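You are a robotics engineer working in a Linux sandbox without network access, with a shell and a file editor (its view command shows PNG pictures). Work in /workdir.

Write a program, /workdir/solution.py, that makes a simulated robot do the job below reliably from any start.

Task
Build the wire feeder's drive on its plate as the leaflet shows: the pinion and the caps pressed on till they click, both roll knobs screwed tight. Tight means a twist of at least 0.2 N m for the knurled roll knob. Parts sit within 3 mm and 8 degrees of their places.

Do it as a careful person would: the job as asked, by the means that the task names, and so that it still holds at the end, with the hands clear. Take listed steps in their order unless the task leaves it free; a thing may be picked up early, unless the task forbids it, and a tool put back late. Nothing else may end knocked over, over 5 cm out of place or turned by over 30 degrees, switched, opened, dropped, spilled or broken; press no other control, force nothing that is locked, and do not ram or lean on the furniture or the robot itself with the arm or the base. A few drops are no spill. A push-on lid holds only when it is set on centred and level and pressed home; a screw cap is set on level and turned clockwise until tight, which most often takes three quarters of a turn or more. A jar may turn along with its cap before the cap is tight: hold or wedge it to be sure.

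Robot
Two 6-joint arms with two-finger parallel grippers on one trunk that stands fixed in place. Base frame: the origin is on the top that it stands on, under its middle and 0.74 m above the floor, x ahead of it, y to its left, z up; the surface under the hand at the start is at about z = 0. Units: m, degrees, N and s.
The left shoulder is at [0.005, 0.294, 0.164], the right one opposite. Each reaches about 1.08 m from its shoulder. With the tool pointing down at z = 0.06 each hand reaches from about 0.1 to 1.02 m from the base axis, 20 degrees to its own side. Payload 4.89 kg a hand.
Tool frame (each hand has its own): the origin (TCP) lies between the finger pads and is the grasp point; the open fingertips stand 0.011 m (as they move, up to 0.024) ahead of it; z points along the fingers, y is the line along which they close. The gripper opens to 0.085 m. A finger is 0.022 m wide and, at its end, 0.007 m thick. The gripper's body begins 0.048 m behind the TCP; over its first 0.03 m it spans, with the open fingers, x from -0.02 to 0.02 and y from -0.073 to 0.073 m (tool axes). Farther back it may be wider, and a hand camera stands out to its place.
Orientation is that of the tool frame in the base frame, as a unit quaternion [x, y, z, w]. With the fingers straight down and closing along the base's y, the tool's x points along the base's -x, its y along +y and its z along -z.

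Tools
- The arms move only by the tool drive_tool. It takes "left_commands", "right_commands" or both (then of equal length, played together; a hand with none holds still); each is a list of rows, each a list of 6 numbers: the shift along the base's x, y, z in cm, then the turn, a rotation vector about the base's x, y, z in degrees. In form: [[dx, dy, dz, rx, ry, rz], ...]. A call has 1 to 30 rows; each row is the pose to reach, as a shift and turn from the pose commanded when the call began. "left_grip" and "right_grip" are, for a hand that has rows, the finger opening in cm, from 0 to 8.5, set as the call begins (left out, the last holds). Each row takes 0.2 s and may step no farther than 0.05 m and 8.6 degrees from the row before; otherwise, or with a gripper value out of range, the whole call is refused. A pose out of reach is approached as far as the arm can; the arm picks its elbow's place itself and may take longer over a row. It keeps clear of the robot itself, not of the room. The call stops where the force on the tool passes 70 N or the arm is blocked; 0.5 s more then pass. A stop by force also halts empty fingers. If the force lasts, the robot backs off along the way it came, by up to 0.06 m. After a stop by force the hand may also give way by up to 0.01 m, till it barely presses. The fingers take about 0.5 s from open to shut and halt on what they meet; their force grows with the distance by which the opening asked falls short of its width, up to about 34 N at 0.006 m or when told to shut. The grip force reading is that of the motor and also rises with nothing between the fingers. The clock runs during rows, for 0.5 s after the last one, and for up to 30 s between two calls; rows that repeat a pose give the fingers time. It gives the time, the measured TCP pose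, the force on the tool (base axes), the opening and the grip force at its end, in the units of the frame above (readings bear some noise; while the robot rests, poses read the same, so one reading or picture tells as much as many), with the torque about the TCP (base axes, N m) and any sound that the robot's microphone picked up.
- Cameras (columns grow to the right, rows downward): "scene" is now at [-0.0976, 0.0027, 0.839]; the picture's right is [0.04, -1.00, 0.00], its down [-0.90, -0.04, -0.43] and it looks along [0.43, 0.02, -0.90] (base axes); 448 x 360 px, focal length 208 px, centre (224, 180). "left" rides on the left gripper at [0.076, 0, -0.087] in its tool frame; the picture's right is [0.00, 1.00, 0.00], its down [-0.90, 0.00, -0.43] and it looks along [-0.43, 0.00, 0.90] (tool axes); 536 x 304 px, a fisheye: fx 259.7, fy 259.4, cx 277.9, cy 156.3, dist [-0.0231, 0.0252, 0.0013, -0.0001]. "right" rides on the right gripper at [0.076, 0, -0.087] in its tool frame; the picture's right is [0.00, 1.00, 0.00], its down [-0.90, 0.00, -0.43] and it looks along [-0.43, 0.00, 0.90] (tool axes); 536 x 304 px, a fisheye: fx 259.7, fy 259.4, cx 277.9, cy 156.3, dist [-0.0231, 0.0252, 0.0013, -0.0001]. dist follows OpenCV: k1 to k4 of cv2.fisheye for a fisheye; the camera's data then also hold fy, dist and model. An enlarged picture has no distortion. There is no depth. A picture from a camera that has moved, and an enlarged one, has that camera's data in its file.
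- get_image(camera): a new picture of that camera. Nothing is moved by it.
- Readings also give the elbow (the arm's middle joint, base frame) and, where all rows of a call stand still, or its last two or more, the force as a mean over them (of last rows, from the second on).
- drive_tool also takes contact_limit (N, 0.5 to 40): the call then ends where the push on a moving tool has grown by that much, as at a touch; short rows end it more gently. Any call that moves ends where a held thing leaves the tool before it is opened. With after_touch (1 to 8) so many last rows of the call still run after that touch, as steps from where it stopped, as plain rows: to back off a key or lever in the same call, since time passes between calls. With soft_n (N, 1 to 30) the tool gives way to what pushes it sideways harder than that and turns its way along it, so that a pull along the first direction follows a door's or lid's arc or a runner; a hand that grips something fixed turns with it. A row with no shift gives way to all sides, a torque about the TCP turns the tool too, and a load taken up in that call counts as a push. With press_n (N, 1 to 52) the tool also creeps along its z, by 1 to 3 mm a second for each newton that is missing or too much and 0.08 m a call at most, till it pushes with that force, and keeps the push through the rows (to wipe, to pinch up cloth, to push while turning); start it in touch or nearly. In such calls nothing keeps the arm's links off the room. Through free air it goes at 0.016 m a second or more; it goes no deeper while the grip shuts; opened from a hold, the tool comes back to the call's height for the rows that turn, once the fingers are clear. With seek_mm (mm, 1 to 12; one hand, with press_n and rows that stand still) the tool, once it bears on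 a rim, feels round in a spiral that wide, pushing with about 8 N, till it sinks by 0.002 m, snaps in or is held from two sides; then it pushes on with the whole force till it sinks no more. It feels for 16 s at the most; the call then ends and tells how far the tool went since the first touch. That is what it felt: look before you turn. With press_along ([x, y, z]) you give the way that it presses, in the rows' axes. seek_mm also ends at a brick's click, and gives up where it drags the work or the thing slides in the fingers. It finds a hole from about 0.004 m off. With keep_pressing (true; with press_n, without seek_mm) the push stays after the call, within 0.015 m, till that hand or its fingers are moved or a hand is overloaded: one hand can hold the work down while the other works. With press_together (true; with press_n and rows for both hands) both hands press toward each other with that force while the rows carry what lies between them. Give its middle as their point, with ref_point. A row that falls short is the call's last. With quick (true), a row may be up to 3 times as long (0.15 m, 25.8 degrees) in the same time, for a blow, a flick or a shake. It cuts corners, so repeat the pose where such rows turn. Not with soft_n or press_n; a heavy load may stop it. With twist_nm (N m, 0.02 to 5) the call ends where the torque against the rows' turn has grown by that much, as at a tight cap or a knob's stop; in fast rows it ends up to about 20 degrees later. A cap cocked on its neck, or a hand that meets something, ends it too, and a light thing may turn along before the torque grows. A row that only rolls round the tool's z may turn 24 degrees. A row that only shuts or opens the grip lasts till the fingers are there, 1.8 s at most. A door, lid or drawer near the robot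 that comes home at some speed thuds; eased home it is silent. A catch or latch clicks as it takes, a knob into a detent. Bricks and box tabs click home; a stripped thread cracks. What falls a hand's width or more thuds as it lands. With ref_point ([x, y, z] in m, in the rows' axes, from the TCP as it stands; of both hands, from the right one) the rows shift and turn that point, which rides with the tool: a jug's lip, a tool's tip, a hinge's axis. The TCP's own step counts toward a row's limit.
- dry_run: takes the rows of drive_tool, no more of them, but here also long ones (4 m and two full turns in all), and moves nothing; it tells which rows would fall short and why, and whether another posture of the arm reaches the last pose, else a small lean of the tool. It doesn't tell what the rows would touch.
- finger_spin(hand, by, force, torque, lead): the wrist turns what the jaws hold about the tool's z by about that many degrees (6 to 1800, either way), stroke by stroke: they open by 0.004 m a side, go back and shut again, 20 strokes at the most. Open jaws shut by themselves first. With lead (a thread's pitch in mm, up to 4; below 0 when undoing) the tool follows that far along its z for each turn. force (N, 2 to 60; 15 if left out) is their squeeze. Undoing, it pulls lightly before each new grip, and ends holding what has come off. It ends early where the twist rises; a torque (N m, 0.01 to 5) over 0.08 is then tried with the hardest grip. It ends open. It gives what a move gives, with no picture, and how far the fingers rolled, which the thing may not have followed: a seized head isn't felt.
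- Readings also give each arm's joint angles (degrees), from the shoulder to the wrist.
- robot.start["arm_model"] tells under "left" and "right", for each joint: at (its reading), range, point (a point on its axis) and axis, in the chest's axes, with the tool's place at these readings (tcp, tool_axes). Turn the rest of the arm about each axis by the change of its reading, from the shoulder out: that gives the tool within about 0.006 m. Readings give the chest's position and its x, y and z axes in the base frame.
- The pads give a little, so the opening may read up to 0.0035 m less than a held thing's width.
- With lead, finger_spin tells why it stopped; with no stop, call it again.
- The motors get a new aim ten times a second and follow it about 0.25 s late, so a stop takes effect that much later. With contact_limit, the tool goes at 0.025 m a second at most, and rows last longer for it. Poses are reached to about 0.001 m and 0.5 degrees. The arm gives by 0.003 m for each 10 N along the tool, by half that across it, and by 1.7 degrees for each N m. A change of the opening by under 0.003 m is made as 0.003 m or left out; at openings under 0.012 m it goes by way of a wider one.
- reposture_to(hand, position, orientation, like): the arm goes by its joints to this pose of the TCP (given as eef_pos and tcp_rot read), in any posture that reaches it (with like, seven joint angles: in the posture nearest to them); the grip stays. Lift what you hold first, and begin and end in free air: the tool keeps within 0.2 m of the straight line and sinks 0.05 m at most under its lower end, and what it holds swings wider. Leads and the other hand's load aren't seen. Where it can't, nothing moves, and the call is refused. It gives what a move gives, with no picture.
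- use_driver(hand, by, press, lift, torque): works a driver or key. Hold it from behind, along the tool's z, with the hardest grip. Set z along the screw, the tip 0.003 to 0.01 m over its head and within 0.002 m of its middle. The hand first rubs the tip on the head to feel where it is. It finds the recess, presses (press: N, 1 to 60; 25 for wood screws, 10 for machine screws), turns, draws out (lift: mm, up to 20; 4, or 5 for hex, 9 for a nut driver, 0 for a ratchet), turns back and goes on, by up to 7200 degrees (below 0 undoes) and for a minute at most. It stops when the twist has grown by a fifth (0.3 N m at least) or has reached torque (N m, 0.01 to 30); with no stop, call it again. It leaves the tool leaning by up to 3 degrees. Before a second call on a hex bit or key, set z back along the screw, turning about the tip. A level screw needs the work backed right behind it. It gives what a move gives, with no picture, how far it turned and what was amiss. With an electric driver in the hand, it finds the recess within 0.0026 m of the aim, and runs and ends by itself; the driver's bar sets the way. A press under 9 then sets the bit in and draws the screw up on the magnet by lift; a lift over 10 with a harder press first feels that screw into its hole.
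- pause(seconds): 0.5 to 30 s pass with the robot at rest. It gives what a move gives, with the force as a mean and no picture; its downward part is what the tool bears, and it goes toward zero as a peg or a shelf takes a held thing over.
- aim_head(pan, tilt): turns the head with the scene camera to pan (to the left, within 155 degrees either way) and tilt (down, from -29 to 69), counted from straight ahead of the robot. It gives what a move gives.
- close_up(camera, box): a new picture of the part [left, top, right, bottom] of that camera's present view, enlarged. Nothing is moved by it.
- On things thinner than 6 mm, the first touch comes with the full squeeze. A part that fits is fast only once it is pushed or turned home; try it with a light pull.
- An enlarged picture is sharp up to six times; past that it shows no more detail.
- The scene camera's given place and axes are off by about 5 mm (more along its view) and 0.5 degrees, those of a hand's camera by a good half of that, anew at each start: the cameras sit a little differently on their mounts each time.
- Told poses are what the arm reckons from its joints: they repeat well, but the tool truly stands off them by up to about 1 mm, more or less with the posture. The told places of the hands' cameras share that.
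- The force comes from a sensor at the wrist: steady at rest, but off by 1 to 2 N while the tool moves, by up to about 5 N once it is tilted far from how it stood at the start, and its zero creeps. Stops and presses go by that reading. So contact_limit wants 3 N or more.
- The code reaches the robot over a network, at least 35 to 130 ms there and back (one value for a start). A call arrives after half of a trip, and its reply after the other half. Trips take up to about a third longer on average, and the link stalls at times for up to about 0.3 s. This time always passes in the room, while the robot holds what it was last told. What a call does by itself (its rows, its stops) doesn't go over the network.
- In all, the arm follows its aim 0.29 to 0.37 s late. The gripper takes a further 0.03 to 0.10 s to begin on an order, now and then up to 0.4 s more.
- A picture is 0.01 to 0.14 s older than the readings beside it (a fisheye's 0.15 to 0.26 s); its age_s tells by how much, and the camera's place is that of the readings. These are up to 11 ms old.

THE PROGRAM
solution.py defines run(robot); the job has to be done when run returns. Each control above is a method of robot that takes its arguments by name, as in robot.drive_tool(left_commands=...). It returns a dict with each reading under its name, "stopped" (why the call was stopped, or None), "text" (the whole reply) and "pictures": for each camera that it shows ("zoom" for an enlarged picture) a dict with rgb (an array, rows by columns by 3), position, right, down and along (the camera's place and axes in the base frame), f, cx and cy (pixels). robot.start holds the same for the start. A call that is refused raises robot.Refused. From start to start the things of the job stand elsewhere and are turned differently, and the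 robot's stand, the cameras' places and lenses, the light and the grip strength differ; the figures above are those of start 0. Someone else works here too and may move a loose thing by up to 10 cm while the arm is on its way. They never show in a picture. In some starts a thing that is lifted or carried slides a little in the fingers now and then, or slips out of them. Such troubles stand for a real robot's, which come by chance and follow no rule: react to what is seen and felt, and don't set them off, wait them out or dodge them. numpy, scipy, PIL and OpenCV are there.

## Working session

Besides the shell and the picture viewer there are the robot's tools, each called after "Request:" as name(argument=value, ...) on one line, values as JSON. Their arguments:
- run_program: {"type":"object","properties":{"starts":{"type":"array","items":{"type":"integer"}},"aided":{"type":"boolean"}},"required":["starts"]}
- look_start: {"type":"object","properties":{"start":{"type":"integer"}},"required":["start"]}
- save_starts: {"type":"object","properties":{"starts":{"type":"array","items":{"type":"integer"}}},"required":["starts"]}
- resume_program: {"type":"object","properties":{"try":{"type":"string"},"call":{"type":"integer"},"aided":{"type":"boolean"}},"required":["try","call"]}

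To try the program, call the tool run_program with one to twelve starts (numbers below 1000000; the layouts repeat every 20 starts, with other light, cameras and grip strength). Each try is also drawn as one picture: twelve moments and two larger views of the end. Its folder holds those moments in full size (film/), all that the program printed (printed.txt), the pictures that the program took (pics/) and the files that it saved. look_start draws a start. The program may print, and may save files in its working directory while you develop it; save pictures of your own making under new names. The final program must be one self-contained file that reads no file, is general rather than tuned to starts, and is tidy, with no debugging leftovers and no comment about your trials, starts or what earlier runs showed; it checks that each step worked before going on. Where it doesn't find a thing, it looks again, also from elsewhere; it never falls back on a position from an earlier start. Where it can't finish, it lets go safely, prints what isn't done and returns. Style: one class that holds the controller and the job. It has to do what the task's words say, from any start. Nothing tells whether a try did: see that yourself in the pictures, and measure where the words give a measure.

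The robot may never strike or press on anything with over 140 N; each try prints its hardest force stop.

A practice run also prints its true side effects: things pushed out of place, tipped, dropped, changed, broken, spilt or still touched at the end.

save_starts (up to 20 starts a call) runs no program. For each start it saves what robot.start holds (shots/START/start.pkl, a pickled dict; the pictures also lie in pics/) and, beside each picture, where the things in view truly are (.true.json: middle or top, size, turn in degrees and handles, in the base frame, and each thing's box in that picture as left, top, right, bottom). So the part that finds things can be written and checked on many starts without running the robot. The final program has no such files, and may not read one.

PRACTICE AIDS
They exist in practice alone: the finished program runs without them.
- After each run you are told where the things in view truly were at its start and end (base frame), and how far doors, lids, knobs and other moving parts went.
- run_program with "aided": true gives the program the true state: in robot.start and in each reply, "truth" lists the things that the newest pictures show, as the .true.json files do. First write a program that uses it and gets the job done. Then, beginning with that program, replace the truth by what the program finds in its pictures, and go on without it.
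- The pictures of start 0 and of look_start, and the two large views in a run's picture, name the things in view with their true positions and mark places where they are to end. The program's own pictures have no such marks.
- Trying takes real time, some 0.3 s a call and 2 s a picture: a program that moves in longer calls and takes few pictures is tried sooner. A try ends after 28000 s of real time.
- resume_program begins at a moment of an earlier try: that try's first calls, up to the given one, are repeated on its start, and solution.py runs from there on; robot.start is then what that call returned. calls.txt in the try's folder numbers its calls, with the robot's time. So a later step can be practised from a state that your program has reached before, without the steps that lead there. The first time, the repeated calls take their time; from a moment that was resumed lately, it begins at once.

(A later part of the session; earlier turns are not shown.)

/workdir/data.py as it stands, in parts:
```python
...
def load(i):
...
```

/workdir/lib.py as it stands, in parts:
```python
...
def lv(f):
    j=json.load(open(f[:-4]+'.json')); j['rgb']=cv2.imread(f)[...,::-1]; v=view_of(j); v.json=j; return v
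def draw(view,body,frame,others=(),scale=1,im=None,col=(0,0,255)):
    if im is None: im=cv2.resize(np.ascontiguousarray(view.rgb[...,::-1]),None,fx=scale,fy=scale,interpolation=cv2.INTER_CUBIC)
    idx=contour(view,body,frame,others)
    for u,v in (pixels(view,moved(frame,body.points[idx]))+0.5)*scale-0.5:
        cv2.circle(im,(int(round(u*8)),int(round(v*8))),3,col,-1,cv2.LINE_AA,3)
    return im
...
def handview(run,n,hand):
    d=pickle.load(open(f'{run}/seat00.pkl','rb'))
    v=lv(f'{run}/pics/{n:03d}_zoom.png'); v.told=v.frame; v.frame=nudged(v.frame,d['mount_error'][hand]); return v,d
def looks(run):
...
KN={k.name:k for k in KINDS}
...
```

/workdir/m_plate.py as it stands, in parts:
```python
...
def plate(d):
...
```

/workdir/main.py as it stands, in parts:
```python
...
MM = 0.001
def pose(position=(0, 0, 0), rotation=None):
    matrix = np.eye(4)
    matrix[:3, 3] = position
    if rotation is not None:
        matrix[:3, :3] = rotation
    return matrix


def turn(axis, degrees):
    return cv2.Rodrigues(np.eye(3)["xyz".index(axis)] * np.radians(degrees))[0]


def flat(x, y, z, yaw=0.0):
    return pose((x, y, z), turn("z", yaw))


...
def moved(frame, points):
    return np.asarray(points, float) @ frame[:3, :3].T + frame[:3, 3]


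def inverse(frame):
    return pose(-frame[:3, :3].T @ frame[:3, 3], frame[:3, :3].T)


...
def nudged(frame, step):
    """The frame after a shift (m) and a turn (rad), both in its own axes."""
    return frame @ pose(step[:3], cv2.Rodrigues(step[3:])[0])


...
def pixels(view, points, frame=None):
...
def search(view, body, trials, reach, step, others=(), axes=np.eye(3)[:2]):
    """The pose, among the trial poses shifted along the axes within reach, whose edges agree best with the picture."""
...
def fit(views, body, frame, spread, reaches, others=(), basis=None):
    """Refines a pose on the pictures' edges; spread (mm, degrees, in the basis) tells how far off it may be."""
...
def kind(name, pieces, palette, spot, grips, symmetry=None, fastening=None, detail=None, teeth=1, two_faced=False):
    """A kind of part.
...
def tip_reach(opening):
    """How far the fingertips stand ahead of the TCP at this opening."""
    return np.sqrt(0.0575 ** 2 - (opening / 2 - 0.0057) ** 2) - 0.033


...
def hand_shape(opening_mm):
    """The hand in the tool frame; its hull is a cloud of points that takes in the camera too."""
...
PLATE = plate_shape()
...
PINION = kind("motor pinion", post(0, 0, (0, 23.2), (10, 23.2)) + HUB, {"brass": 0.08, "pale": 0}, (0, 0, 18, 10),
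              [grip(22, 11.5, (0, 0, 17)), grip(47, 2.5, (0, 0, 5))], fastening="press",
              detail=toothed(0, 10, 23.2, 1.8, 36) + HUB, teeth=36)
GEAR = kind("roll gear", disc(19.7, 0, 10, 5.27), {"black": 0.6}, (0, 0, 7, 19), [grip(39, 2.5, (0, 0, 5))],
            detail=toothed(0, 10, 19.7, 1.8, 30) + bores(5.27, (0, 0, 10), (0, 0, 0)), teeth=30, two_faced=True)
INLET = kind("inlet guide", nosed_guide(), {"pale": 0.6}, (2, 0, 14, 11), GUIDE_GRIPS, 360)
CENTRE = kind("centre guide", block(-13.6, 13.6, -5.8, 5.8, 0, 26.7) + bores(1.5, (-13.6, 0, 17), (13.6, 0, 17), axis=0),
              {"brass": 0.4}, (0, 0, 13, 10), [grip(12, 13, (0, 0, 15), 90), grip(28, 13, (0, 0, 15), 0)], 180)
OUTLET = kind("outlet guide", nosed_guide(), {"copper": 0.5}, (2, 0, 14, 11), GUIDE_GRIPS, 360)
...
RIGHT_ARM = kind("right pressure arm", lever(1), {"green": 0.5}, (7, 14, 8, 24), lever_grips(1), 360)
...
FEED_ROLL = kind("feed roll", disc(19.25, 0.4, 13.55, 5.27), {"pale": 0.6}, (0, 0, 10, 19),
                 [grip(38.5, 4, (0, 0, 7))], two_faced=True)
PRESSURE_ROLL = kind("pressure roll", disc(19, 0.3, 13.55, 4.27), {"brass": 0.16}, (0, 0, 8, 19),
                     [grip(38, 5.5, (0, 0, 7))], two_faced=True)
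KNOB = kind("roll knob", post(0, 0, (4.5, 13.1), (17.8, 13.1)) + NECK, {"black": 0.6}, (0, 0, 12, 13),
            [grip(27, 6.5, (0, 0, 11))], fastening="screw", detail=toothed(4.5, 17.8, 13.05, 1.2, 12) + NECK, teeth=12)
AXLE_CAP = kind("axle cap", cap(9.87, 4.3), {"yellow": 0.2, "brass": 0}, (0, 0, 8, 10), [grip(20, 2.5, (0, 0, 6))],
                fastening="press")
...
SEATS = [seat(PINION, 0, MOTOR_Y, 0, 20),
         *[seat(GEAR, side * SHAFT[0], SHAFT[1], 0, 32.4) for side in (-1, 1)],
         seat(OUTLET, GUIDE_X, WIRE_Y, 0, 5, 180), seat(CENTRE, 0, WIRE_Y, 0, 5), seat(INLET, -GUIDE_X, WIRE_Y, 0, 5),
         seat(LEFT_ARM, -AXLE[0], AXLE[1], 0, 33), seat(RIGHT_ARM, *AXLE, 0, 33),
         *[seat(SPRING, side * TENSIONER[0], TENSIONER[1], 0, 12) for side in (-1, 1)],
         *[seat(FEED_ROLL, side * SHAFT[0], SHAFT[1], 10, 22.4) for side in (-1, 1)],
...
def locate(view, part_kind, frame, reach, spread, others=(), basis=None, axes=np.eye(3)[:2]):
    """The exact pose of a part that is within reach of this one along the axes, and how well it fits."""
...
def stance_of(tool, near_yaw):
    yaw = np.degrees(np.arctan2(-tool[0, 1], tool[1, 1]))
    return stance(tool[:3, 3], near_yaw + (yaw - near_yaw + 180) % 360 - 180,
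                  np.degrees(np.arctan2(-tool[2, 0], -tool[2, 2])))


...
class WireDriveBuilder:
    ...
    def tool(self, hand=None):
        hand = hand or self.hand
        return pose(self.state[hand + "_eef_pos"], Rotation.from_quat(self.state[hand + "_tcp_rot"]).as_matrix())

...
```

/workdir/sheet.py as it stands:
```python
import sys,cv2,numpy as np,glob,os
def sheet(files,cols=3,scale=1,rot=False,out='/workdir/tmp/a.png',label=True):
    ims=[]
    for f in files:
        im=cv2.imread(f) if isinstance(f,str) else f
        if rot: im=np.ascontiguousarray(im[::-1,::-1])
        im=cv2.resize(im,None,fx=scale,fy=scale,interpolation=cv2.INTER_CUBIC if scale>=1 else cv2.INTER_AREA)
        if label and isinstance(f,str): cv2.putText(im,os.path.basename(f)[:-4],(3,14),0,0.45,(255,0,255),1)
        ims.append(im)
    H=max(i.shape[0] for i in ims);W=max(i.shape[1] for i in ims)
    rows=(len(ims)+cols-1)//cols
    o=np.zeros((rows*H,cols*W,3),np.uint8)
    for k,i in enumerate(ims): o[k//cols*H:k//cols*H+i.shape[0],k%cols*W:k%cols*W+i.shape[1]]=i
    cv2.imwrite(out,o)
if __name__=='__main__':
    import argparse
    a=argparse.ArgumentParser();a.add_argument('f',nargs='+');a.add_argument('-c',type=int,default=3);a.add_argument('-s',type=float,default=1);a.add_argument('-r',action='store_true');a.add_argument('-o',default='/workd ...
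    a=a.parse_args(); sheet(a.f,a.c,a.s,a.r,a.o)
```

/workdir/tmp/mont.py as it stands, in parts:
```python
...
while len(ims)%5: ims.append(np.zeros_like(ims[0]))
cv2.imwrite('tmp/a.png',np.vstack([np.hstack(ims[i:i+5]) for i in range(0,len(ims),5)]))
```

```bash
cd /workdir && grep -n -E "SEAT 1[6-9]|SEAT 2" -A14 runs/041_start2006/log.txt | grep -E "SEAT|locate|aim|feel_down|call" | cut -c1-200 | head -70
```

```text
44: 165.1   164 SEAT 2 right roll gear
49- 181.4   181     locate pick o20 q 0.88 shift [0.4, -0.2, -0.1] yaw 2.5 tilt 0.0 truth ([1.9, 1.0, 0.1], 0, None)
50- 186.0   183   feel_down (-1.2, 0.0493)
52- 194.1   193     locate aim o21 q 0.91 shift [-0.5, -0.1, 0.1] yaw -0.2 tilt 0.6 truth ([1.1, -0.1, -0.1], 0, None)
53- 194.1   193   aim ([289.9, -38.8, 90.4, -76.3, 0.7], 2.2)
54- 199.8   199   feel_down (23.6, 0.0389)
55- 202.1   202   call ('drive_tool', 10, '', None, None, [289.5, -37.9, 101.1], [-0.7, 3.1, 1.0], 0.0389)
56- 204.4   204   call ('drive_tool', 10, '', None, None, [289.8, -38.4, 91.2], [-0.8, 2.6, 2.3], 0.0389)
57- 209.4   210     locate seated o22 q 0.92 shift [0.1, -0.1, 0.3] yaw 9.8 tilt 0.3 truth ([0.8, 0.4, 0.2], 0, None)
472:1755.4  2210 SEAT 16 left axle cap
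477-1771.8  2228     locate pick o125 q 0.94 shift [-0.7, 0.5, 0.0] yaw 0.0 tilt 0.0 truth ([40.1, 503.5, -0.0], 0, None)
478-1777.1  2231   feel_down (-1.2, 0.03)
480-1786.5  2244     locate aim o126 q 0.84 shift [-0.3, 0.3, 0.3] yaw 0.0 tilt 0.3 truth ([219.3, 169.5, -109.1], 0, None)
481-1786.5  2244   aim ([329.4, 38.4, 116.2, 44.5, 0.2], 2.8)
482-1792.1  2252   feel_down (1.7, 0.0199)
483-1794.4  2257   call ('drive_tool', 30, '', 'snap', None, [330.2, 39.5, 113.5], [-3.1, -4.5, 29.6], 0.0196)
484-1799.2  2264     locate seated o127 q 0.86 shift [-0.1, 0.2, 1.7] yaw -0.1 tilt 0.2 truth ([218.5, 169.6, -91.3], 0, None)
486:1800.4  2265 SEAT 17 right axle cap
491-1819.1  2285     locate pick o129 q 0.94 shift [-1.2, 0.1, -0.0] yaw -0.1 tilt 0.0 truth ([1.6, 0.3, 0.0], 0, None)
492-1824.4  2289   feel_down (-1.0, 0.03)
494-1834.3  2304     locate aim o130 q 0.89 shift [-0.3, -0.3, -1.4] yaw 0.0 tilt 0.1 truth ([0.5, 1.0, 1.2], 0, None)
495-1834.3  2304   aim ([329.9, -38.3, 116.3, -45.6, 0.1], 2.9)
496-1839.9  2312   feel_down (2.4, 0.0196)
497-1842.2  2318   call ('drive_tool', 30, '', 'snap', None, [330.9, -39.3, 113.5], [-3.6, 5.8, 29.8], 0.0196)
498-1847.0  2326     locate seated o131 q 0.89 shift [0.1, 0.0, 1.8] yaw 0.0 tilt 0.1 truth ([1.9, 0.6, -0.3], 0, None)
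500:1848.3  2327 SEAT 18 left pivot cap
505-1864.4  2348     locate pick o133 q 0.91 shift [-0.5, 0.3, 0.0] yaw -0.0 tilt 0.0 truth None
506-1869.2  2352   feel_down (-1.0, 0.0269)
508-1879.1  2368     locate aim o134 q 0.76 shift [0.4, -0.5, 0.5] yaw 0.0 tilt 0.2 truth None
509-1879.1  2368   aim ([361.2, 18.4, 116.6, 42.4, -0.1], 2.9)
510-1884.7  2374   feel_down (2.0, 0.0168)
511-1887.0  2378   call ('drive_tool', 30, '', 'snap', None, [361.8, 18.6, 113.2], [-2.7, -5.2, 29.3], 0.0168)
512-1892.5  2386     locate seated o135 q 0.94 shift [0.1, -0.1, 0.6] yaw 0.0 tilt 0.2 truth None
514:1893.7  2387 SEAT 19 right pivot cap
519-1909.8  2407     locate pick o137 q 0.93 shift [0.0, 0.1, -0.0] yaw -0.0 tilt 0.0 truth None
520-1915.1  2410   feel_down (-1.1, 0.0269)
522-1925.1  2427     locate aim o138 q 0.82 shift [-0.8, -0.8, 1.2] yaw 0.0 tilt 0.1 truth None
523-1925.1  2427   aim ([361.8, -17.7, 116.4, -45.9, -0.4], 2.9)
524-1930.7  2434   feel_down (1.8, 0.0168)
525-1933.0  2440   call ('drive_tool', 30, '', 'snap', None, [361.8, -18.5, 113.4], [-6.4, 2.1, 29.3], 0.0168)
526-1937.5  2446     locate seated o139 q 0.94 shift [-0.0, 0.0, 0.9] yaw 0.0 tilt 0.2 truth None
```

```bash
cd /workdir && cat > tmp/cap.py <<'E'
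from lib import *
run='runs/040_start2006'; d=pickle.load(open('runs/041_start2006/seat17.pkl','rb'))
ims=[]
for n,hand,seat in ((830,'left',SEATS[16]),(854,'right',SEATS[17]),(860,'right',SEATS[17]),(869,'right',SEATS[17])):
    v=lv(f'{run}/pics/{n}_zoom.png'); tool=v.frame@inverse(d['mount'][hand]); v.told=v.frame; v.frame=nudged(v.frame,d['mount_error'][hand])
    v.robot=[(hand_shape(20),tool)]
    hold=AXLE_CAP.grips[0]; plate=d['plate'][hand]
    frame=flat(*(tool[:3,3]-(0,0,tip_reach(hold.width)+0.0025)),0)
    basis=pose(moved(frame,hold.centre),tool[:3,:3])
    out,q=locate(v,AXLE_CAP,frame,0.009,(0.15,1,3,0.3,0.7,2.5),(),basis,tool[:3,1:3].T)
    fitted=[(s.kind.body,plate@s.frame) for s in SEATS[:SEATS.index(seat)]]
    seen,pq=fit([v],PLATE,plate,(0.7,0.7,0.4,0.05,0.05,0.15),(1.2,0.8,0.6),[(AXLE_CAP.body,out)]+fitted)
    print(n,'tool',np.round(stance_of(tool,0)*[1e3,1e3,1e3,1,1],1),'q %.2f'%q,'shift tool axes',np.round((out-frame)[:3,3]@tool[:3,:3]*1e3,1),'plate',np.round((seen-plate)[:3,3]*1e3,1),'%.2f'%pq, 'axle',np.round((plate@seat.frame)[:3,3]*1e3,1))
    im=draw(v,AXLE_CAP.body,out,(),1); im=draw(v,AXLE_CAP.body,frame,(),1,im,(255,0,0)); im=draw(v,RIGHT_ARM.body,plate@SEATS[7].frame,[(AXLE_CAP.body,out)],1,im,(0,255,255))
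    ims.append(cv2.resize(im,(600,600)))
cv2.imwrite('tmp/a.png',np.vstack([np.hstack(ims[:2]),np.hstack(ims[2:])]))
E
rm -f tmp/a.png; PYTHONPATH=$PYTHONPATH:. python tmp/cap.py
```

```text
830 tool [ 3.291e+02  4.010e+01  1.357e+02  4.620e+01 -2.000e-01] q 0.94 shift tool axes [-0.   0.2  3.9] plate [0.  0.1 0. ] 0.43 axle [328.8  37.1  89.6]
854 tool [ 3.286e+02 -3.880e+01  1.348e+02 -4.570e+01  3.000e-01] q 0.60 shift tool axes [-0.  -1.6 -8.9] plate [-0.5 -0.4 -0.1] 0.53 axle [329.6 -37.2  89.8]
860 tool [ 3.263e+02 -3.430e+01  1.305e+02 -4.570e+01  1.000e-01] q 0.63 shift tool axes [-0.  -0.5 -6.5] plate [-0.4 -0.4 -0. ] 0.55 axle [329.6 -37.2  89.8]
869 tool [323.8 -34.  133.7 -45.6  -0. ] q 0.66 shift tool axes [-0.  -0.2 -6.4] plate [-0.4 -0.3 -0. ] 0.43 axle [329.6 -37.2  89.8]
```

View /workdir/tmp/a.png

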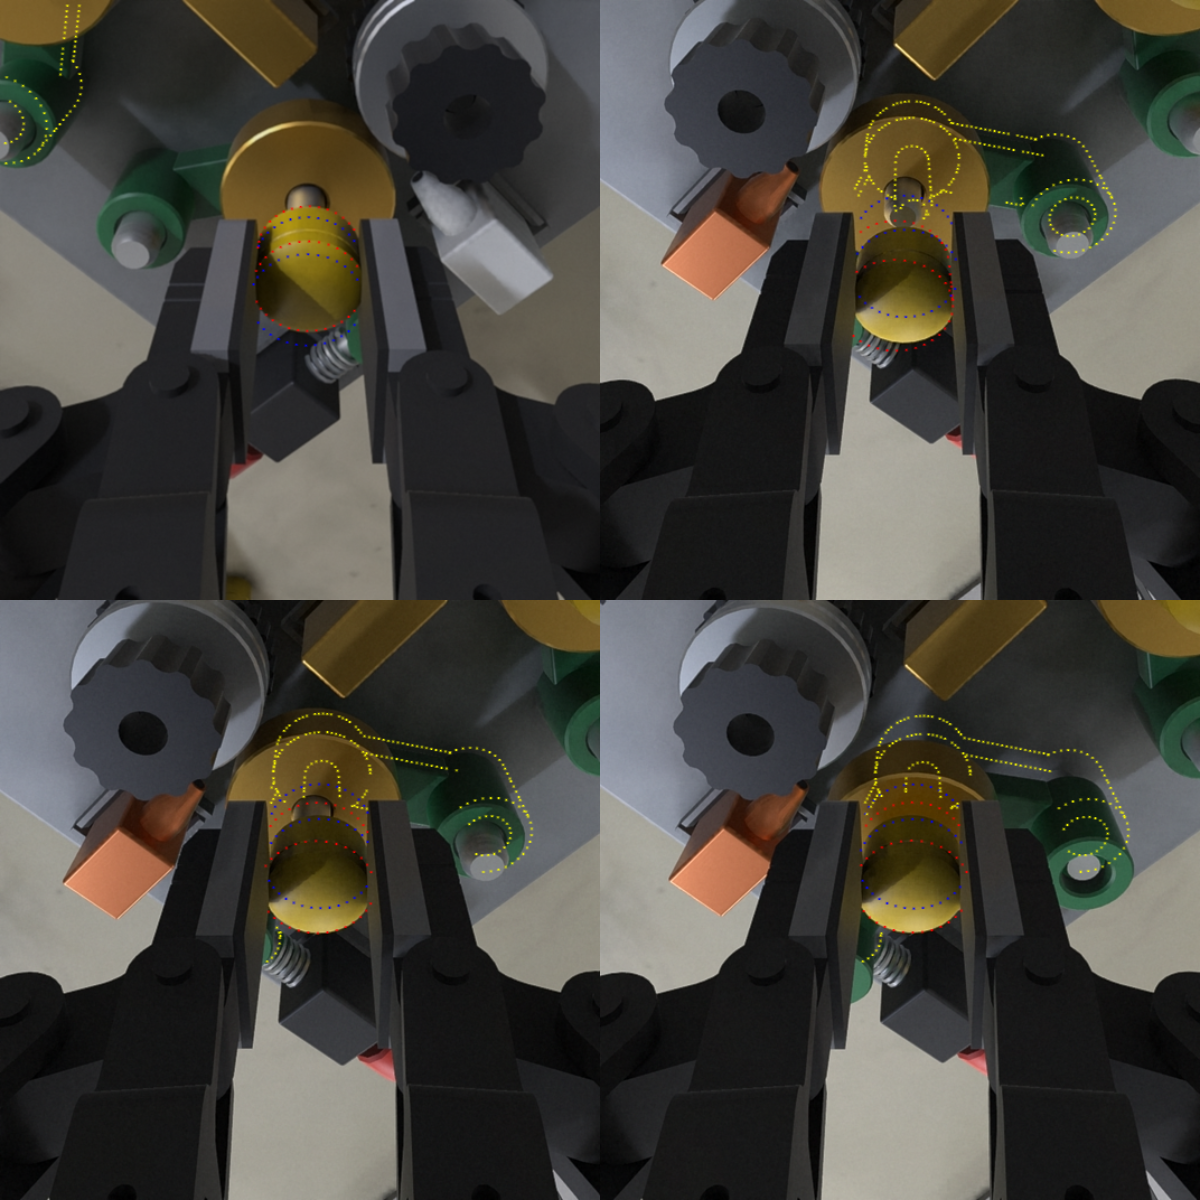

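```bash
cd /workdir && cat > tmp/cap2.py <<'E'
from lib import *
run='runs/040_start2006'; d=pickle.load(open('runs/041_start2006/seat17.pkl','rb'))
ims=[]
def load(n,hand,op):
    v=lv(f'{run}/pics/{n}_zoom.png'); tool=v.frame@inverse(d['mount'][hand]); v.told=v.frame; v.frame=nudged(v.frame,d['mount_error'][hand])
    v.robot=[(hand_shape(op),tool)]; return v,tool
v,tool=load(846,'right',85); print('pick tool',np.round(stance_of(tool,0)*[1e3,1e3,1e3,1,1],1))
out,q=locate(v,AXLE_CAP,flat(*tool[:2,3],0,0),0.009,(3,3,0.3,0,0,4)); print(np.round(out[:3,3]*1e3,1),q)
ims.append(cv2.resize(draw(v,AXLE_CAP.body,out,(),1),(500,500)))
for n,hand in ((830,'left'),(854,'right'),(860,'right'),(869,'right')):
    v,tool=load(n,hand,20); hold=AXLE_CAP.grips[0]
    frame=flat(*(tool[:3,3]-(0,0,tip_reach(hold.width)+0.0025)),0)
    basis=pose(moved(frame,hold.centre),tool[:3,:3]); res=[]
    for dx in range(-8,9,2):
      for dz in (-3,0,3,6):
        for tilt in (-20,-10,0,10,20):
            st=basis@pose((dx*MM,0,dz*MM),turn('y',tilt))@inverse(basis)@frame
            o,q=fit([v],AXLE_CAP.body,st,(1.5,0.5,1.5,0.3,5,0.1),(1.2,0.8,0.6),(),basis)
            res.append((q,o))
    res.sort(key=lambda r:-r[0])
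    for q,o in res[:4]: print(n,'q %.2f'%q,np.round((moved(o,hold.centre)-moved(frame,hold.centre))@tool[:3,:3]*1e3,1),np.round(np.degrees(np.arcsin(o[:3,2]@tool[:3,:2])),1))
    im=draw(v,AXLE_CAP.body,res[0][1],(),3); c=(pixels(v,moved(frame,hold.centre))*3).astype(int); ims.append(im[c[1]-250:c[1]+250,c[0]-250:c[0]+250])
ims.append(ims[0]*0)
cv2.imwrite('tmp/a.png',np.vstack([np.hstack(ims[:3]),np.hstack(ims[3:])]))
E
rm -f tmp/a.png; PYTHONPATH=$PYTHONPATH:. python tmp/cap2.py
```

```text
pick tool [ 5.452e+02  2.071e+02  7.090e+01 -9.010e+01 -3.000e-01]
[545.8 207.6   0. ] 0.9439982175827026
830 q 0.96 [0.3 0.2 3.3] [ 1.8 -0.4]
830 q 0.91 [1.3 0.1 2.4] [11.7 -0.4]
830 q 0.88 [0.5 0.2 3.2] [ 9.4 -0.4]
830 q 0.84 [2.4 0.2 0.3] [10.  -0.4]
854 q 0.93 [-8.9 -0.1  2.8] [0.7 0.3]
854 q 0.91 [-8.2 -0.1  2.4] [12.3  0.3]
854 q 0.79 [-8.5 -0.   2.1] [-7.3  0.3]
854 q 0.78 [-7.3 -0.1  0.7] [9.7 0.3]
860 q 0.89 [-8.2 -0.1  2.6] [11.4 -0.1]
860 q 0.89 [-8.8 -0.3  2.9] [-0.2 -0.1]
860 q 0.80 [-8.4 -0.1  2.3] [-7.9 -0.1]
860 q 0.77 [-7.3  0.1  0.6] [-10.5  -0.1]
869 q 0.89 [-8.3 -0.2  2.9] [10.4 -0.4]
869 q 0.86 [-8.7 -0.3  3. ] [-1.4 -0.4]
869 q 0.77 [-7.5 -0.   0.7] [-11.7  -0.4]
869 q 0.77 [-6.1 -0.2  0.1] [ 9.7 -0.4]
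```

View /workdir/tmp/a.png

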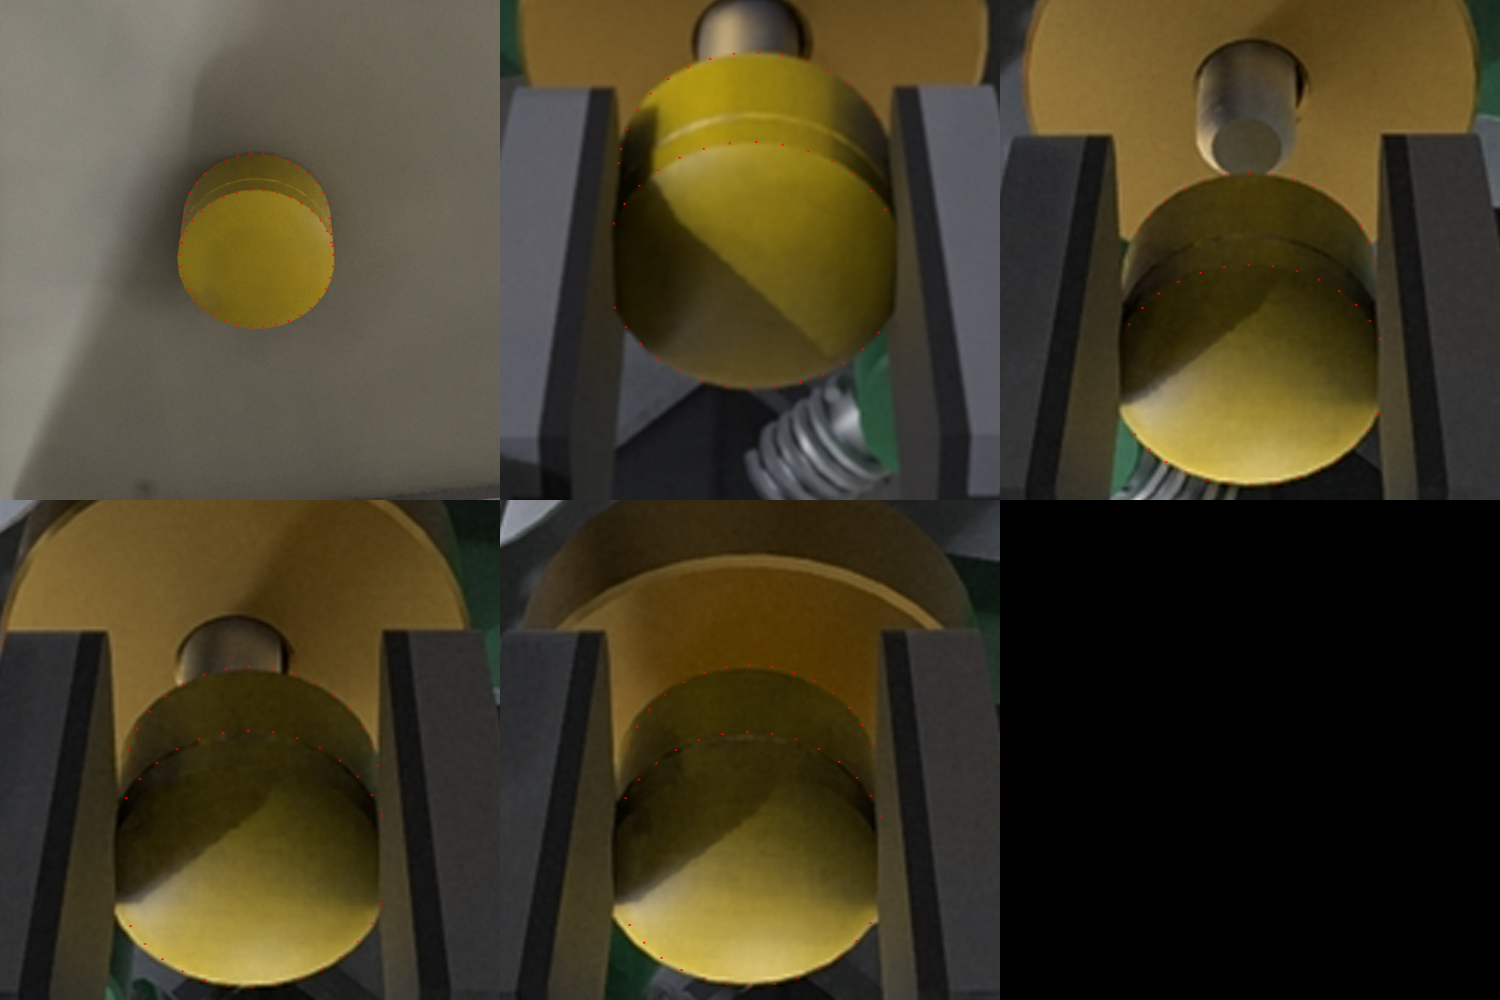

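```bash
cd /workdir; ls runs | cut -d_ -f1 | sort | uniq -c | tail -22 | tr '\n' ' '; cat tmp/sunk.py; cat tmp/aimq.py | head -40; sed -n '/^def search/,$p' geo.py
```

```text
      3 020       4 021       4 022       2 023       2 024       4 025       2 026       1 027       8 028       4 029      12 030       1 031       1 032       1 033       8 034       8 035      10 036       1 037       4 038      12 039      10 040       2 041 import glob,re,collections,numpy as np,os
R=[];S=collections.defaultdict(list)
for f in sorted(glob.glob('runs/0[123]*_start*/log.txt')):
    seat=None; first=False
    for l in open(f):
        m=re.search(r'SEAT (\d+) (.*)',l)
        if m: seat=re.sub('^(left|right) ','',m[2])
        if ' pick ' in l and 'locate' not in l: first=True
        m=re.search(r'locate aim o(\d+) q ([\d.]+) shift \[(.*?)\] .* truth \(\[(.*?)\], (\d+)',l)
        if m and first and int(f[5:8])>=20:
            first=False; sh=eval(m[3]); tr=eval(m[4])
            if max(map(abs,tr))<8 and int(m[5])<4: R.append((seat,-sh[2],-sh[2]-tr[2],float(m[2]),f[5:18],m[1]))
        m=re.search(r'locate seated o(\d+) q ([\d.]+) shift \[(.*?)\] .* truth \(\[(.*?)\], (\d+)',l)
        if m and int(f[5:8])>=20 and max(map(abs,eval(m[4])))<4 and int(m[5]) in (0,1,2,3,180): S[seat].append((float(m[2]),np.linalg.norm(eval(m[3]))))
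a=np.array([r[1:3] for r in R]); print(len(a))
print('seen>2 or true>2:'); 
for r in sorted(R,key=lambda r:r[1]):
    if r[1]>2 or r[2]>2: print('  %-16s seen %.1f true %.1f q %.2f'%r[:4],r[4],r[5])
for k,v in S.items():
    v=np.array(v); print(k,len(v),np.percentile(v[:,0],[0,2,5,50]).round(2),np.percentile(v[:,1],[50,95,98,100]).round(1))
import glob,re,collections,numpy as np,os
R=collections.defaultdict(list); low=[]
for f in sorted(glob.glob('runs/0[23]*_start*/log.txt')):
    seat=None; L=open(f).read().split('\n')
    for i,l in enumerate(L):
        m=re.search(r'SEAT (\d+) (.*)',l)
        if m: seat=re.sub('^(left|right) ','',m[2])
        m=re.search(r'locate aim o(\d+) q ([\d.]+) .* tilt ([\d.]+) truth \(\[(.*?)\], (\d+)',l)
        if m:
            q=float(m[2]); R[seat].append((q,int(m[5])))
            if q<0.58: low.append((os.path.dirname(f)[5:],seat,m[1],q,m[5],' | '.join(x[13:70].strip() for x in L[i+1:i+6] if re.search('!!|feel_down|seated T|seated F',x))))
for k,v in R.items():
    a=np.array(v); g=a[(a[:,1]<4)|(a[:,1]>176),0]; print(k,len(g),np.percentile(g,[0,1,5,50]).round(2))
for x in low: print(*x)
def search(view, body, trials, reach, step, others=(), axes=np.eye(3)[:2]):
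    """The pose, among the trial poses shifted along the axes within reach, whose edges agree best with the picture."""
    blur = float(np.clip(round(0.6 * step / pixel_size(view, trials[0][:3, 3])), 1, 8))
    line = np.arange(-round(reach / step), round(reach / step) + 1) * step
    shifts = np.stack(np.meshgrid(*[line] * len(axes)), -1).reshape(-1, len(axes))
    shifts = shifts[np.linalg.norm(shifts, axis=1) <= reach + step / 2]
    best, best_score = trials[0], 0.0
    for trial in trials:
        index = contour(view, body, trial, others)
        if len(index) < 16:
            continue
        index = index[np.linspace(0, len(index) - 1, min(len(index), 300)).astype(int)]
        places, _, across = edge_axes(view, body, trial, index)
        points = moved(trial, body.points[index])
        slopes = np.array([pixels(view, points + axis * MM) - places for axis in axes]) / MM
        scores = agreement(view, blur, places + np.tensordot(shifts, slopes, 1), across).mean(1)
        if scores.max() > best_score:
            best, best_score = pose(shifts[scores.argmax()] @ axes) @ trial, scores.max()
    return best, best_score


def fit(views, body, frame, spread, reaches, others=(), basis=None):
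    """Refines a pose on the pictures' edges; spread (mm, degrees, in the basis) tells how far off it may be."""
    basis = pose(frame[:3, 3]) if basis is None else basis
    relative = inverse(basis) @ frame
    spread, values = np.r_[np.array(spread[:3]) * MM, np.radians(spread[3:])] + 1e-7, np.zeros(6)

    def residuals(step):
        return np.concatenate([misfit(match, nudged(basis, step) @ relative) for match in matches])

    for reach in reaches:
        matches = [find_edges(view, body, nudged(basis, values) @ relative, reach * MM, others) for view in views]
        if not all(matches):
            return frame, 0.0
        weights, size = np.concatenate([match.weight for match in matches]), matches[0].size
        values = solve(residuals, weights, values, spread, max(0.2 * reach * MM, 0.15 * MM, 0.5 * size))
    close = np.abs(residuals(values)) < max(0.45 * MM, 0.8 * size)
    return nudged(basis, values) @ relative, float(np.mean(close * weights))


def distance(points, bodies, least=0.02):
    """A lower bound, up to least, on the distance from the points to the bodies; below zero where they cut in."""
    for body, frame in bodies:
        local = moved(inverse(frame), points)
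        for solid in body.solids:
            near = local[np.linalg.norm(local - solid.middle, axis=1) < solid.radius + least]
            if len(near):
                least = min(least, (near @ solid.normals.T - solid.offsets).max(1).min())
    return least
```

```bash
cd /workdir && cat > tmp/inhand.py <<'E'
from lib import *
import re
NAMES = {PINION.name: 'motor pinion', GEAR.name: 'roll gear', INLET.name: 'inlet wire guide', CENTRE.name: 'centre wire guide',
         OUTLET.name: 'outlet wire guide', FEED_ROLL.name: 'grooved feed roll', PRESSURE_ROLL.name: 'plain pressure roll', KNOB.name: 'knurled roll knob'}
R=[]
for f in sorted(glob.glob('runs/0[34]*_start*/log.txt')):
    run=os.path.dirname(f); first=False; L=open(f).read().split('\n')
    for i,l in enumerate(L):
        if re.search(r'\d+ +pick ',l) and 'locate' not in l: first=True
        m=re.search(r'locate aim o(\d+) q ([\d.]+)',l)
        if m:
            n=int(m[1])
            try: d=pickle.load(open(f'{run}/v{n:03d}.pkl','rb'))
            except Exception as e: continue
            k=KN[d['kind']]; mid=moved(d['start'],k.middle)
            ts=[t for t in d['truth'] if t['name']==NAMES.get(k.name,k.name)]
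            t=min(ts,key=lambda t:np.linalg.norm(t['centre']-mid),default=None)
            after=' | '.join(x[13:60].strip() for x in L[i+1:i+4] if re.search('!!|feel_down',x))
            off=None if t is None or np.linalg.norm(t['centre']-mid)>0.02 else (t['centre']-mid)@d['tool'][:3,:3]*1e3
            R.append(dict(run=run,n=n,kind=k.name,first=first,q=float(m[2]),off=off,tilt=t and t['tilt'],after=after,seen=(moved(d['out'],k.middle)-mid)@d['tool'][:3,:3]*1e3)); first=False
pickle.dump(R,open('tmp/inhand.pkl','wb'))
F=[r for r in R if r['first'] and r['off'] is not None]; print(len(R),len(F))
a=np.array([r['off'] for r in F]); print(np.percentile(a,[1,5,50,95,99],axis=0).round(1))
for r in F:
    if abs(r['off'][0])>2.5 or abs(r['off'][2])>2.5: print(r['run'][5:],r['n'],'%-18s'%r['kind'],'true',r['off'].round(1),'tilt',r['tilt'],'seen',r['seen'].round(1),'q',r['q'],r['after'])
E
time PYTHONPATH=$PYTHONPATH:. python tmp/inhand.py
```

```text
795 619
[[-2.1 -1.2 -0.9]
 [-1.4 -0.8 -0.7]
 [-0.   0.  -0.1]
 [ 1.3  0.8  0.8]
 [ 1.7  1.3  4. ]]
030_start205 53 spring tensioner   true [-0.2  0.6  5.2] tilt 11 seen [-0.  -0.1  5.2] q 0.69 feel_down (1.0, 0.018)
030_start213 25 roll gear          true [0.6 0.1 4.1] tilt 1 seen [-0.   0.5  4.1] q 0.91 feel_down (0.3, 0.0384)
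030_start213 29 outlet guide       true [0.5 0.5 2.8] tilt 1 seen [-0.   1.   2.7] q 0.84 feel_down (7.2, 0.016)
030_start214 106 roll knob          true [ 1.2 -0.5 -2.8] tilt 0 seen [ 0.  -0.7 -2.2] q 0.97 feel_down (5.2, 0.0267)
034_start315 60 spring tensioner   true [ 0.8 -0.   5.6] tilt 4 seen [ 0.  -0.6  4.5] q 0.69 feel_down (4.4, 0.0181)
035_start403 33 spring tensioner   true [-2.5  0.4 -0.5] tilt 0 seen [-0.   1.4  0.2] q 0.67 feel_down (3.7, 0.0181)
038_start1003 79 spring tensioner   true [-0.1  0.3  4.9] tilt 8 seen [0.  1.3 3.6] q 0.6 feel_down (1.9, 0.0178) | feel_down (2.4, 0.0)
038_start1007 27 outlet guide       true [-0.4 -0.1  3.6] tilt 1 seen [-0.  -0.4  5.1] q 0.86 feel_down (-1.2, 0.016) | feel_down (2.5, 0.0)
038_start1007 39 left pressure arm  true [1.4 1.2 8.8] tilt 4 seen [ 0.3  0.7 10.4] q 0.47 feel_down (8.8, 0.0081)
039_start402 36 outlet guide       true [ 0.4 -0.4  2.8] tilt 2 seen [0.  0.8 2.6] q 0.67 feel_down (8.0, 0.016)
039_start402 55 inlet guide        true [ 0.1 -0.6  3.3] tilt 1 seen [0.  0.7 3.5] q 0.74 feel_down (-0.1, 0.016) | feel_down (2.2, 0.0)
039_start411 89 pressure roll      true [-0.7 -0.3  3.1] tilt 0 seen [-0.   0.9  4.4] q 0.9 feel_down (-0.6, 0.0376)
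039_start412 81 feed roll          true [0.3 0.4 5.5] tilt 0 seen [0.  0.5 6.3] q 0.94 feel_down (-1.1, 0.0381)
039_start412 95 roll knob          true [-0.1  0.7 -3. ] tilt 0 seen [-0.  -0.1 -3.1] q 0.96 feel_down (5.3, 0.0269)
039_start418 62 spring tensioner   true [-2.6  0.2  1. ] tilt 3 seen [ 0.  -0.  -0.3] q 0.57 feel_down (1.9, 0.0182) | feel_down (3.2, 0.0)
041_start2006 31 outlet guide       true [-0.5 -0.8  6.7] tilt 4 seen [ 0.  -0.6  3.9] q 0.68 feel_down (3.6, 0.016)
041_start2006 37 outlet guide       true [-0.8 -0.4  3. ] tilt 2 seen [-0.  -0.7  1.9] q 0.73 feel_down (8.2, 0.016)
real	0m4.696s
user	0m1.265s
sys	0m0.476s
```

```bash
cd /workdir && cat > tmp/inhand2.py <<'E'
import pickle,numpy as np,collections
R=pickle.load(open('tmp/inhand.pkl','rb'))
F=[r for r in R if r['first']]
by=collections.defaultdict(list)
for r in F: by[r['kind']].append(r)
for k,v in by.items():
    s=np.array([r['seen'][2] for r in v]); q=np.array([r['q'] for r in v])
    print('%-20s'%k,len(v),'seen z',np.percentile(s,[0,5,50,95,100]).round(1),'q',np.percentile(q,[0,5,50]).round(2))
for r in F:
    if r['off'] is None and abs(r['seen'][2])>2.5 or r['seen'][2]<-2.5: print(r['run'][5:],r['n'],'%-18s'%r['kind'],'true',r['off'],'seen',r['seen'].round(1),'q',r['q'],r['after'])
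print('later aims')
for r in R:
    if not r['first']: print(r['run'][5:],r['n'],'%-18s'%r['kind'],'true',r['off'] is not None and r['off'].round(1),'tilt',r['tilt'],'seen',r['seen'].round(1),'q',r['q'],r['after'])
E
python tmp/inhand2.py
```

```text
motor pinion         39 seen z [-0.4 -0.   0.8  1.5  1.8] q [0.68 0.69 0.78]
roll gear            80 seen z [-8.9 -1.5  0.4  1.9  4.1] q [0.34 0.52 0.85]
outlet guide         43 seen z [-2.9 -2.   1.   3.2  5.1] q [0.63 0.67 0.8 ]
centre guide         39 seen z [-1.6 -0.9  0.4  1.4  2.2] q [0.62 0.75 0.87]
inlet guide          40 seen z [-1.8 -0.6  0.7  1.9  3.5] q [0.61 0.62 0.72]
left pressure arm    40 seen z [-2.  -0.7  0.5  1.7 10.4] q [0.47 0.69 0.88]
right pressure arm   38 seen z [-0.9 -0.6  0.2  0.8  1.2] q [0.77 0.81 0.9 ]
spring tensioner     93 seen z [-1.7 -0.4  0.5  1.7  5.2] q [0.57 0.64 0.73]
feed roll            69 seen z [-1.3 -0.8  0.6  2.2  6.3] q [0.49 0.64 0.87]
pressure roll        68 seen z [-0.7  0.1  0.7  2.   4.4] q [0.59 0.85 0.9 ]
roll knob            68 seen z [-6.8 -1.9  0.4  1.4  2.5] q [0.69 0.81 0.89]
axle cap             68 seen z [-2.5 -1.   0.2  1.3  2.2] q [0.75 0.86 0.93]
pivot cap            67 seen z [-8.3 -1.1  0.4  1.6  4.2] q [0.54 0.8  0.91]
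030_start205 85 axle cap           true None seen [-0.   1.  -2.5] q 0.95 feel_down (6.0, 0.0196)
030_start214 100 roll knob          true None seen [-0.   0.6 -3.8] q 0.81 feel_down (5.5, 0.0267)
030_start216 23 roll gear          true [ 1.84698226 -0.05137269  0.68290179] seen [-0.   3.1 -6.9] q 0.34 !! aim RuntimeError it has shifted in the fin | !! insert RuntimeError it has shifted in the
034_start317 101 pivot cap          true None seen [-0.  -0.5  4.2] q 0.87 feel_down (1.1, 0.0168)
038_start1005 33 outlet guide       true [-0.01529748 -0.35863095 -0.12296881] seen [-0.   1.1 -2.6] q 0.73 feel_down (-0.7, 0.016) | feel_down (2.2, 0.0)
039_start410 30 outlet guide       true [-0.63765653  1.24864691 -0.34326488] seen [-0.  -1.  -2.9] q 0.71 feel_down (-0.5, 0.016) | feel_down (2.0, 0.0)
039_start411 132 pivot cap          true None seen [ 0.  -1.6 -8.3] q 0.54 feel_down (8.9, 0.014)
039_start412 95 roll knob          true [-0.1047136  0.6760806 -2.9875601] seen [-0.  -0.1 -3.1] q 0.96 feel_down (5.3, 0.0269)
039_start416 28 roll gear          true [2.0768552  0.44871022 0.43681395] seen [-0.  -2.5 -8.9] q 0.35 feel_down (31.0, 0.0382)
039_start418 112 roll knob          true None seen [-0.   0.4 -6.8] q 0.91 feel_down (2.0, 0.0264)
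later aims
030_start200 18 roll gear          true [-0.5 -0.4  0.2] tilt 2 seen [-0.  -0.  -1.1] q 0.71 feel_down (0.3, 0.0388)
030_start205 86 axle cap           true False tilt 0 seen [ 0.  -0.5  0.1] q 0.84 feel_down (-0.6, 0.0196)
030_start213 30 outlet guide       true [-1.5  0.   2. ] tilt 1 seen [ 0.   0.7 -1.8] q 0.61 feel_down (2.3, 0.016)
030_start213 31 outlet guide       true [ 0.2 -1.3  2.4] tilt 1 seen [-0.  -1.   1.7] q 0.87 feel_down (6.9, 0.016)
034_start302 28 outlet guide       true [-1.2 -1.   0.4] tilt 0 seen [ 0.   0.1 -0.3] q 0.62 feel_down (5.6, 0.016)
034_start302 43 left pressure arm  true [-1.6  0.5 -1.6] tilt 5 seen [ 0.  -1.4 -1.7] q 0.56 !! aim RuntimeError it has shifted in the fin | !! insert RuntimeError it has shifted in the
034_start302 81 pressure roll      true [-0.1 -0.5 -0.2] tilt 0 seen [-0.  -0.1  0. ] q 0.91 feel_down (0.3, 0.0381)
034_start305 38 inlet guide        true [-1.6  1.1 -0. ] tilt 0 seen [-0.   0.6  0.2] q 0.67 feel_down (4.8, 0.016)
034_start305 63 feed roll          true [-1.6 -0.7 -0.3] tilt 2 seen [ 0.  -0.2 -1.2] q 0.68 feel_down (1.0, 0.0388)
034_start316 25 roll gear          true [-0.9 -0.6 -0.1] tilt 39 seen [ 0.  -0.1 -0.3] q 0.38 feel_down (35.4, 0.0384)
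034_start316 26 roll gear          true [-0.5 -0.3  0.3] tilt 39 seen [0.  0.8 0.7] q 0.39 feel_down (35.7, 0.0384)
034_start322 28 outlet guide       true [ 0.1  0.5 -0. ] tilt 1 seen [ 0.   0.7 -0.2] q 0.67 feel_down (5.1, 0.0159)
034_start322 63 feed roll          true [-1.2  1.  -0.4] tilt 1 seen [-0.   0.4 -1.6] q 0.6 feel_down (0.8, 0.038)
034_start322 72 pressure roll      true [-0.5  0.5 -0.6] tilt 0 seen [-0.   1.  -0.5] q 0.71 feel_down (0.4, 0.0384)
034_start336 20 roll gear          true [-1.4 -1.3 -2.8] tilt 10 seen [ 0.  -1.7 -7.4] q 0.42 feel_down (30.9, 0.0384)
034_start336 41 left pressure arm  true [ 1.1  0.8 -2.3] tilt 18 seen [-0.2 -0.6  2.7] q 0.41 !! aim RuntimeError it has shifted in the fin | !! insert RuntimeError it has shifted in the
035_start400 39 spring tensioner   true [-2.3  2.   1.2] tilt 5 seen [0.  0.3 2. ] q 0.61 feel_down (6.5, 0.018)
035_start400 40 spring tensioner   true [-3.4  0.9  1.7] tilt 5 seen [-0.  -0.5  0.2] q 0.61 feel_down (8.5, 0.018)
035_start403 61 spring tensioner   true [-0.6  1.4 -0.5] tilt 0 seen [-0.   0.1  0.1] q 0.75 feel_down (4.8, 0.0181)
035_start404 49 spring tensioner   true [-0.2 -0.1 -0.2] tilt 0 seen [0.  0.3 0. ] q 0.76 feel_down (3.3, 0.0181)
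035_start408 20 spring tensioner   true [-2.   1.3 -0.3] tilt 0 seen [-0.  -0.1  0.3] q 0.67 feel_down (4.7, 0.0181)
038_start1003 67 inlet guide        true [-0.   0.6 -0.5] tilt 0 seen [-0.   0.   0.2] q 0.68 feel_down (4.1, 0.0161)
039_start402 37 outlet guide       true [-1.8 -1.   4. ] tilt 2 seen [-0.   0.9 -0.6] q 0.62 feel_down (7.2, 0.016)
039_start402 38 outlet guide       true [-1.1 -2.1  3.3] tilt 2 seen [-0.  -1.2  0.9] q 0.58 feel_down (8.2, 0.016)
039_start402 51 centre guide       true [-1.7 -1.   1.7] tilt 1 seen [-0.   0.1 -1.9] q 0.69 feel_down (2.4, 0.012)
039_start402 80 feed roll          true [0.3 0.9 2.5] tilt 0 seen [-0.   0.3  2.7] q 0.83 feel_down (15.5, 0.038)
039_start402 81 feed roll          true [-1.5  0.3  1.9] tilt 1 seen [-0.  -0.1 -2. ] q 0.6 feel_down (2.3, 0.038)
039_start411 63 feed roll          true [ 1.1 -0.2  0.2] tilt 0 seen [-0.   0.2  0.6] q 0.85 feel_down (0.4, 0.0384)
039_start411 133 pivot cap          true False tilt None seen [-0.   0.4  4.1] q 0.56 feel_down (4.6, 0.014)
039_start411 134 pivot cap          true False tilt None seen [-0.  3. -0.] q 0.55 feel_down (4.4, 0.014)
039_start414 55 inlet guide        true [-1.1  0.5  0.3] tilt 0 seen [-0.   0.1  0.3] q 0.67 feel_down (6.0, 0.016)
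039_start415 68 pressure roll      true [-1.2  0.8 -0.3] tilt 1 seen [-0.  -0.2 -1. ] q 0.68 feel_down (-0.0, 0.0375)
039_start416 29 roll gear          true [ 8.3  3.3 -0.9] tilt 8 seen [0.  4.5 6.2] q 0.36 feel_down (24.5, 0.0382)
039_start416 64 spring tensioner   true [-1.2  1.5  0.5] tilt 0 seen [-0.   0.4  0.3] q 0.69 feel_down (2.9, 0.0179)
039_start418 36 inlet guide        true [-1.1  2.2  1.4] tilt 1 seen [-0.   0.8  2. ] q 0.55 feel_down (7.9, 0.0158)
039_start418 37 inlet guide        true [-3.1  1.2  2.5] tilt 1 seen [-0.  -0.7 -2.1] q 0.6 feel_down (5.5, 0.0158)
039_start419 60 spring tensioner   true [-1.   1.5 -0.2] tilt 0 seen [-0.  -0.2  0. ] q 0.72 feel_down (3.7, 0.018)
041_start2006 32 outlet guide       true [-0.3  0.3  3.3] tilt 4 seen [0.  0.  0.7] q 0.67 feel_down (8.6, 0.016)
041_start2006 33 outlet guide       true [-1.2  0.2  3.2] tilt 4 seen [0.  0.1 0.2] q 0.7 feel_down (8.5, 0.016)
041_start2006 38 outlet guide       true [-1.6  0.3  3.4] tilt 2 seen [-0.  -0.  -0.3] q 0.66 feel_down (8.5, 0.016)
041_start2006 39 outlet guide       true [-1.5  0.6  3.5] tilt 2 seen [-0.  -0.2  0. ] q 0.71 feel_down (8.4, 0.016)
041_start2006 54 inlet guide        true [-1.6  0.6  1.3] tilt 1 seen [ 0.  -0.8 -2.6] q 0.6 feel_down (5.5, 0.016)
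041_start2006 55 inlet guide        true [-0.2  1.9  1.4] tilt 1 seen [0.  0.7 2.1] q 0.65 feel_down (7.2, 0.016)
```

```bash
cd /workdir && grep -h -E "snap|click" runs/0[234]*/log.txt | sed -E 's/^ *[0-9.]+ +[0-9]+ +//' | awk -F, '{print $1,$2,$3}' | cut -c1-150 | sort | uniq -c | sort -rn | head; grep -h -B6 -A4 -E "'drive_tool', 10, .*(snap|click)" runs/0[234]*/log.txt | cut -c1-240 | head -70; grep -n -A22 "locate aim o132" runs/039_start411/log.txt | cut -c1-250
```

```text
    245 call ('drive_tool'  30  ''
487:1806.2  2682     locate aim o132 q 0.54 shift [1.0, -1.2, 8.3] yaw 0.0 tilt 0.2 truth None
488-1806.2  2682   aim ([357.7, -19.8, 117.0, 37.4, -0.0], 3.2)
489-1811.5  2691   feel_down (8.9, 0.014)
490-1813.9  2696   call ('drive_tool', 10, '', None, None, [358.5, -19.6, 125.3], [-1.1, -0.9, 11.0], 0.014)
491-1816.3  2701     locate aim o133 q 0.56 shift [-0.3, 0.3, -4.1] yaw 0.0 tilt 0.2 truth None
492-1816.3  2701   aim ([357.8, -20.0, 121.1, 37.5, -0.0], 4.0)
493-1821.9  2711   feel_down (4.6, 0.014)
494-1839.2  2738   call ('drive_tool', 10, '', None, None, [358.6, -20.8, 125.3], [3.5, 0.6, 7.3], 0.014)
495-1841.6  2742     locate aim o134 q 0.55 shift [-1.8, 2.4, 0.1] yaw -0.0 tilt 0.2 truth None
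496-1841.6  2742   aim ([359.5, -22.4, 121.1, 37.7, -0.0], 3.2)
497-1847.3  2748   feel_down (4.4, 0.014)
498-1864.6  2780   call ('drive_tool', 10, '', None, None, [357.0, -19.4, 125.4], [0.3, -1.8, 8.6], 0.014)
499-1865.7  2782   !! insert RuntimeError it does not go on to its place
500-1867.3  2786   spare_place ([453.1, -391.6, 31.1, -20.0, -0.0], 0.1)
501-1876.6  2801   feel_down (0.7, 0.014)
502-1879.5  2804   set_aside [452.8, -391.6, 72.4, -20.0, -0.2]
503-1882.1  2806   let_go 
504-1882.1  2806   recover 
505-1885.4  2812   observe ('o135', 1, 'guesses', [0.64, 0.61, 0.54, 0.42]) cpu 1.9
506-1885.4  2812   look_at ('right', [459.0, -392.1, 7.0], [447.2, -393.7, 180.8, 4.0, -12.3], True) cpu 2.0
507-1890.4  2820   observe ('o136', 1, 'guesses', [0.84, 0.78, 0.73, 0.65]) cpu 2.0
508-1890.4  2820   look_at ('right', [459.0, -392.1, 7.0], [547.8, -385.3, 158.1, 4.1, -44.8], True) cpu 2.2
509-1890.4  2821   examine ('pivot cap', [459.5, -393.7, 8.1], 'tilt', 90.5, 'score', 0.83, 'truth', None) cpu 4.9
```

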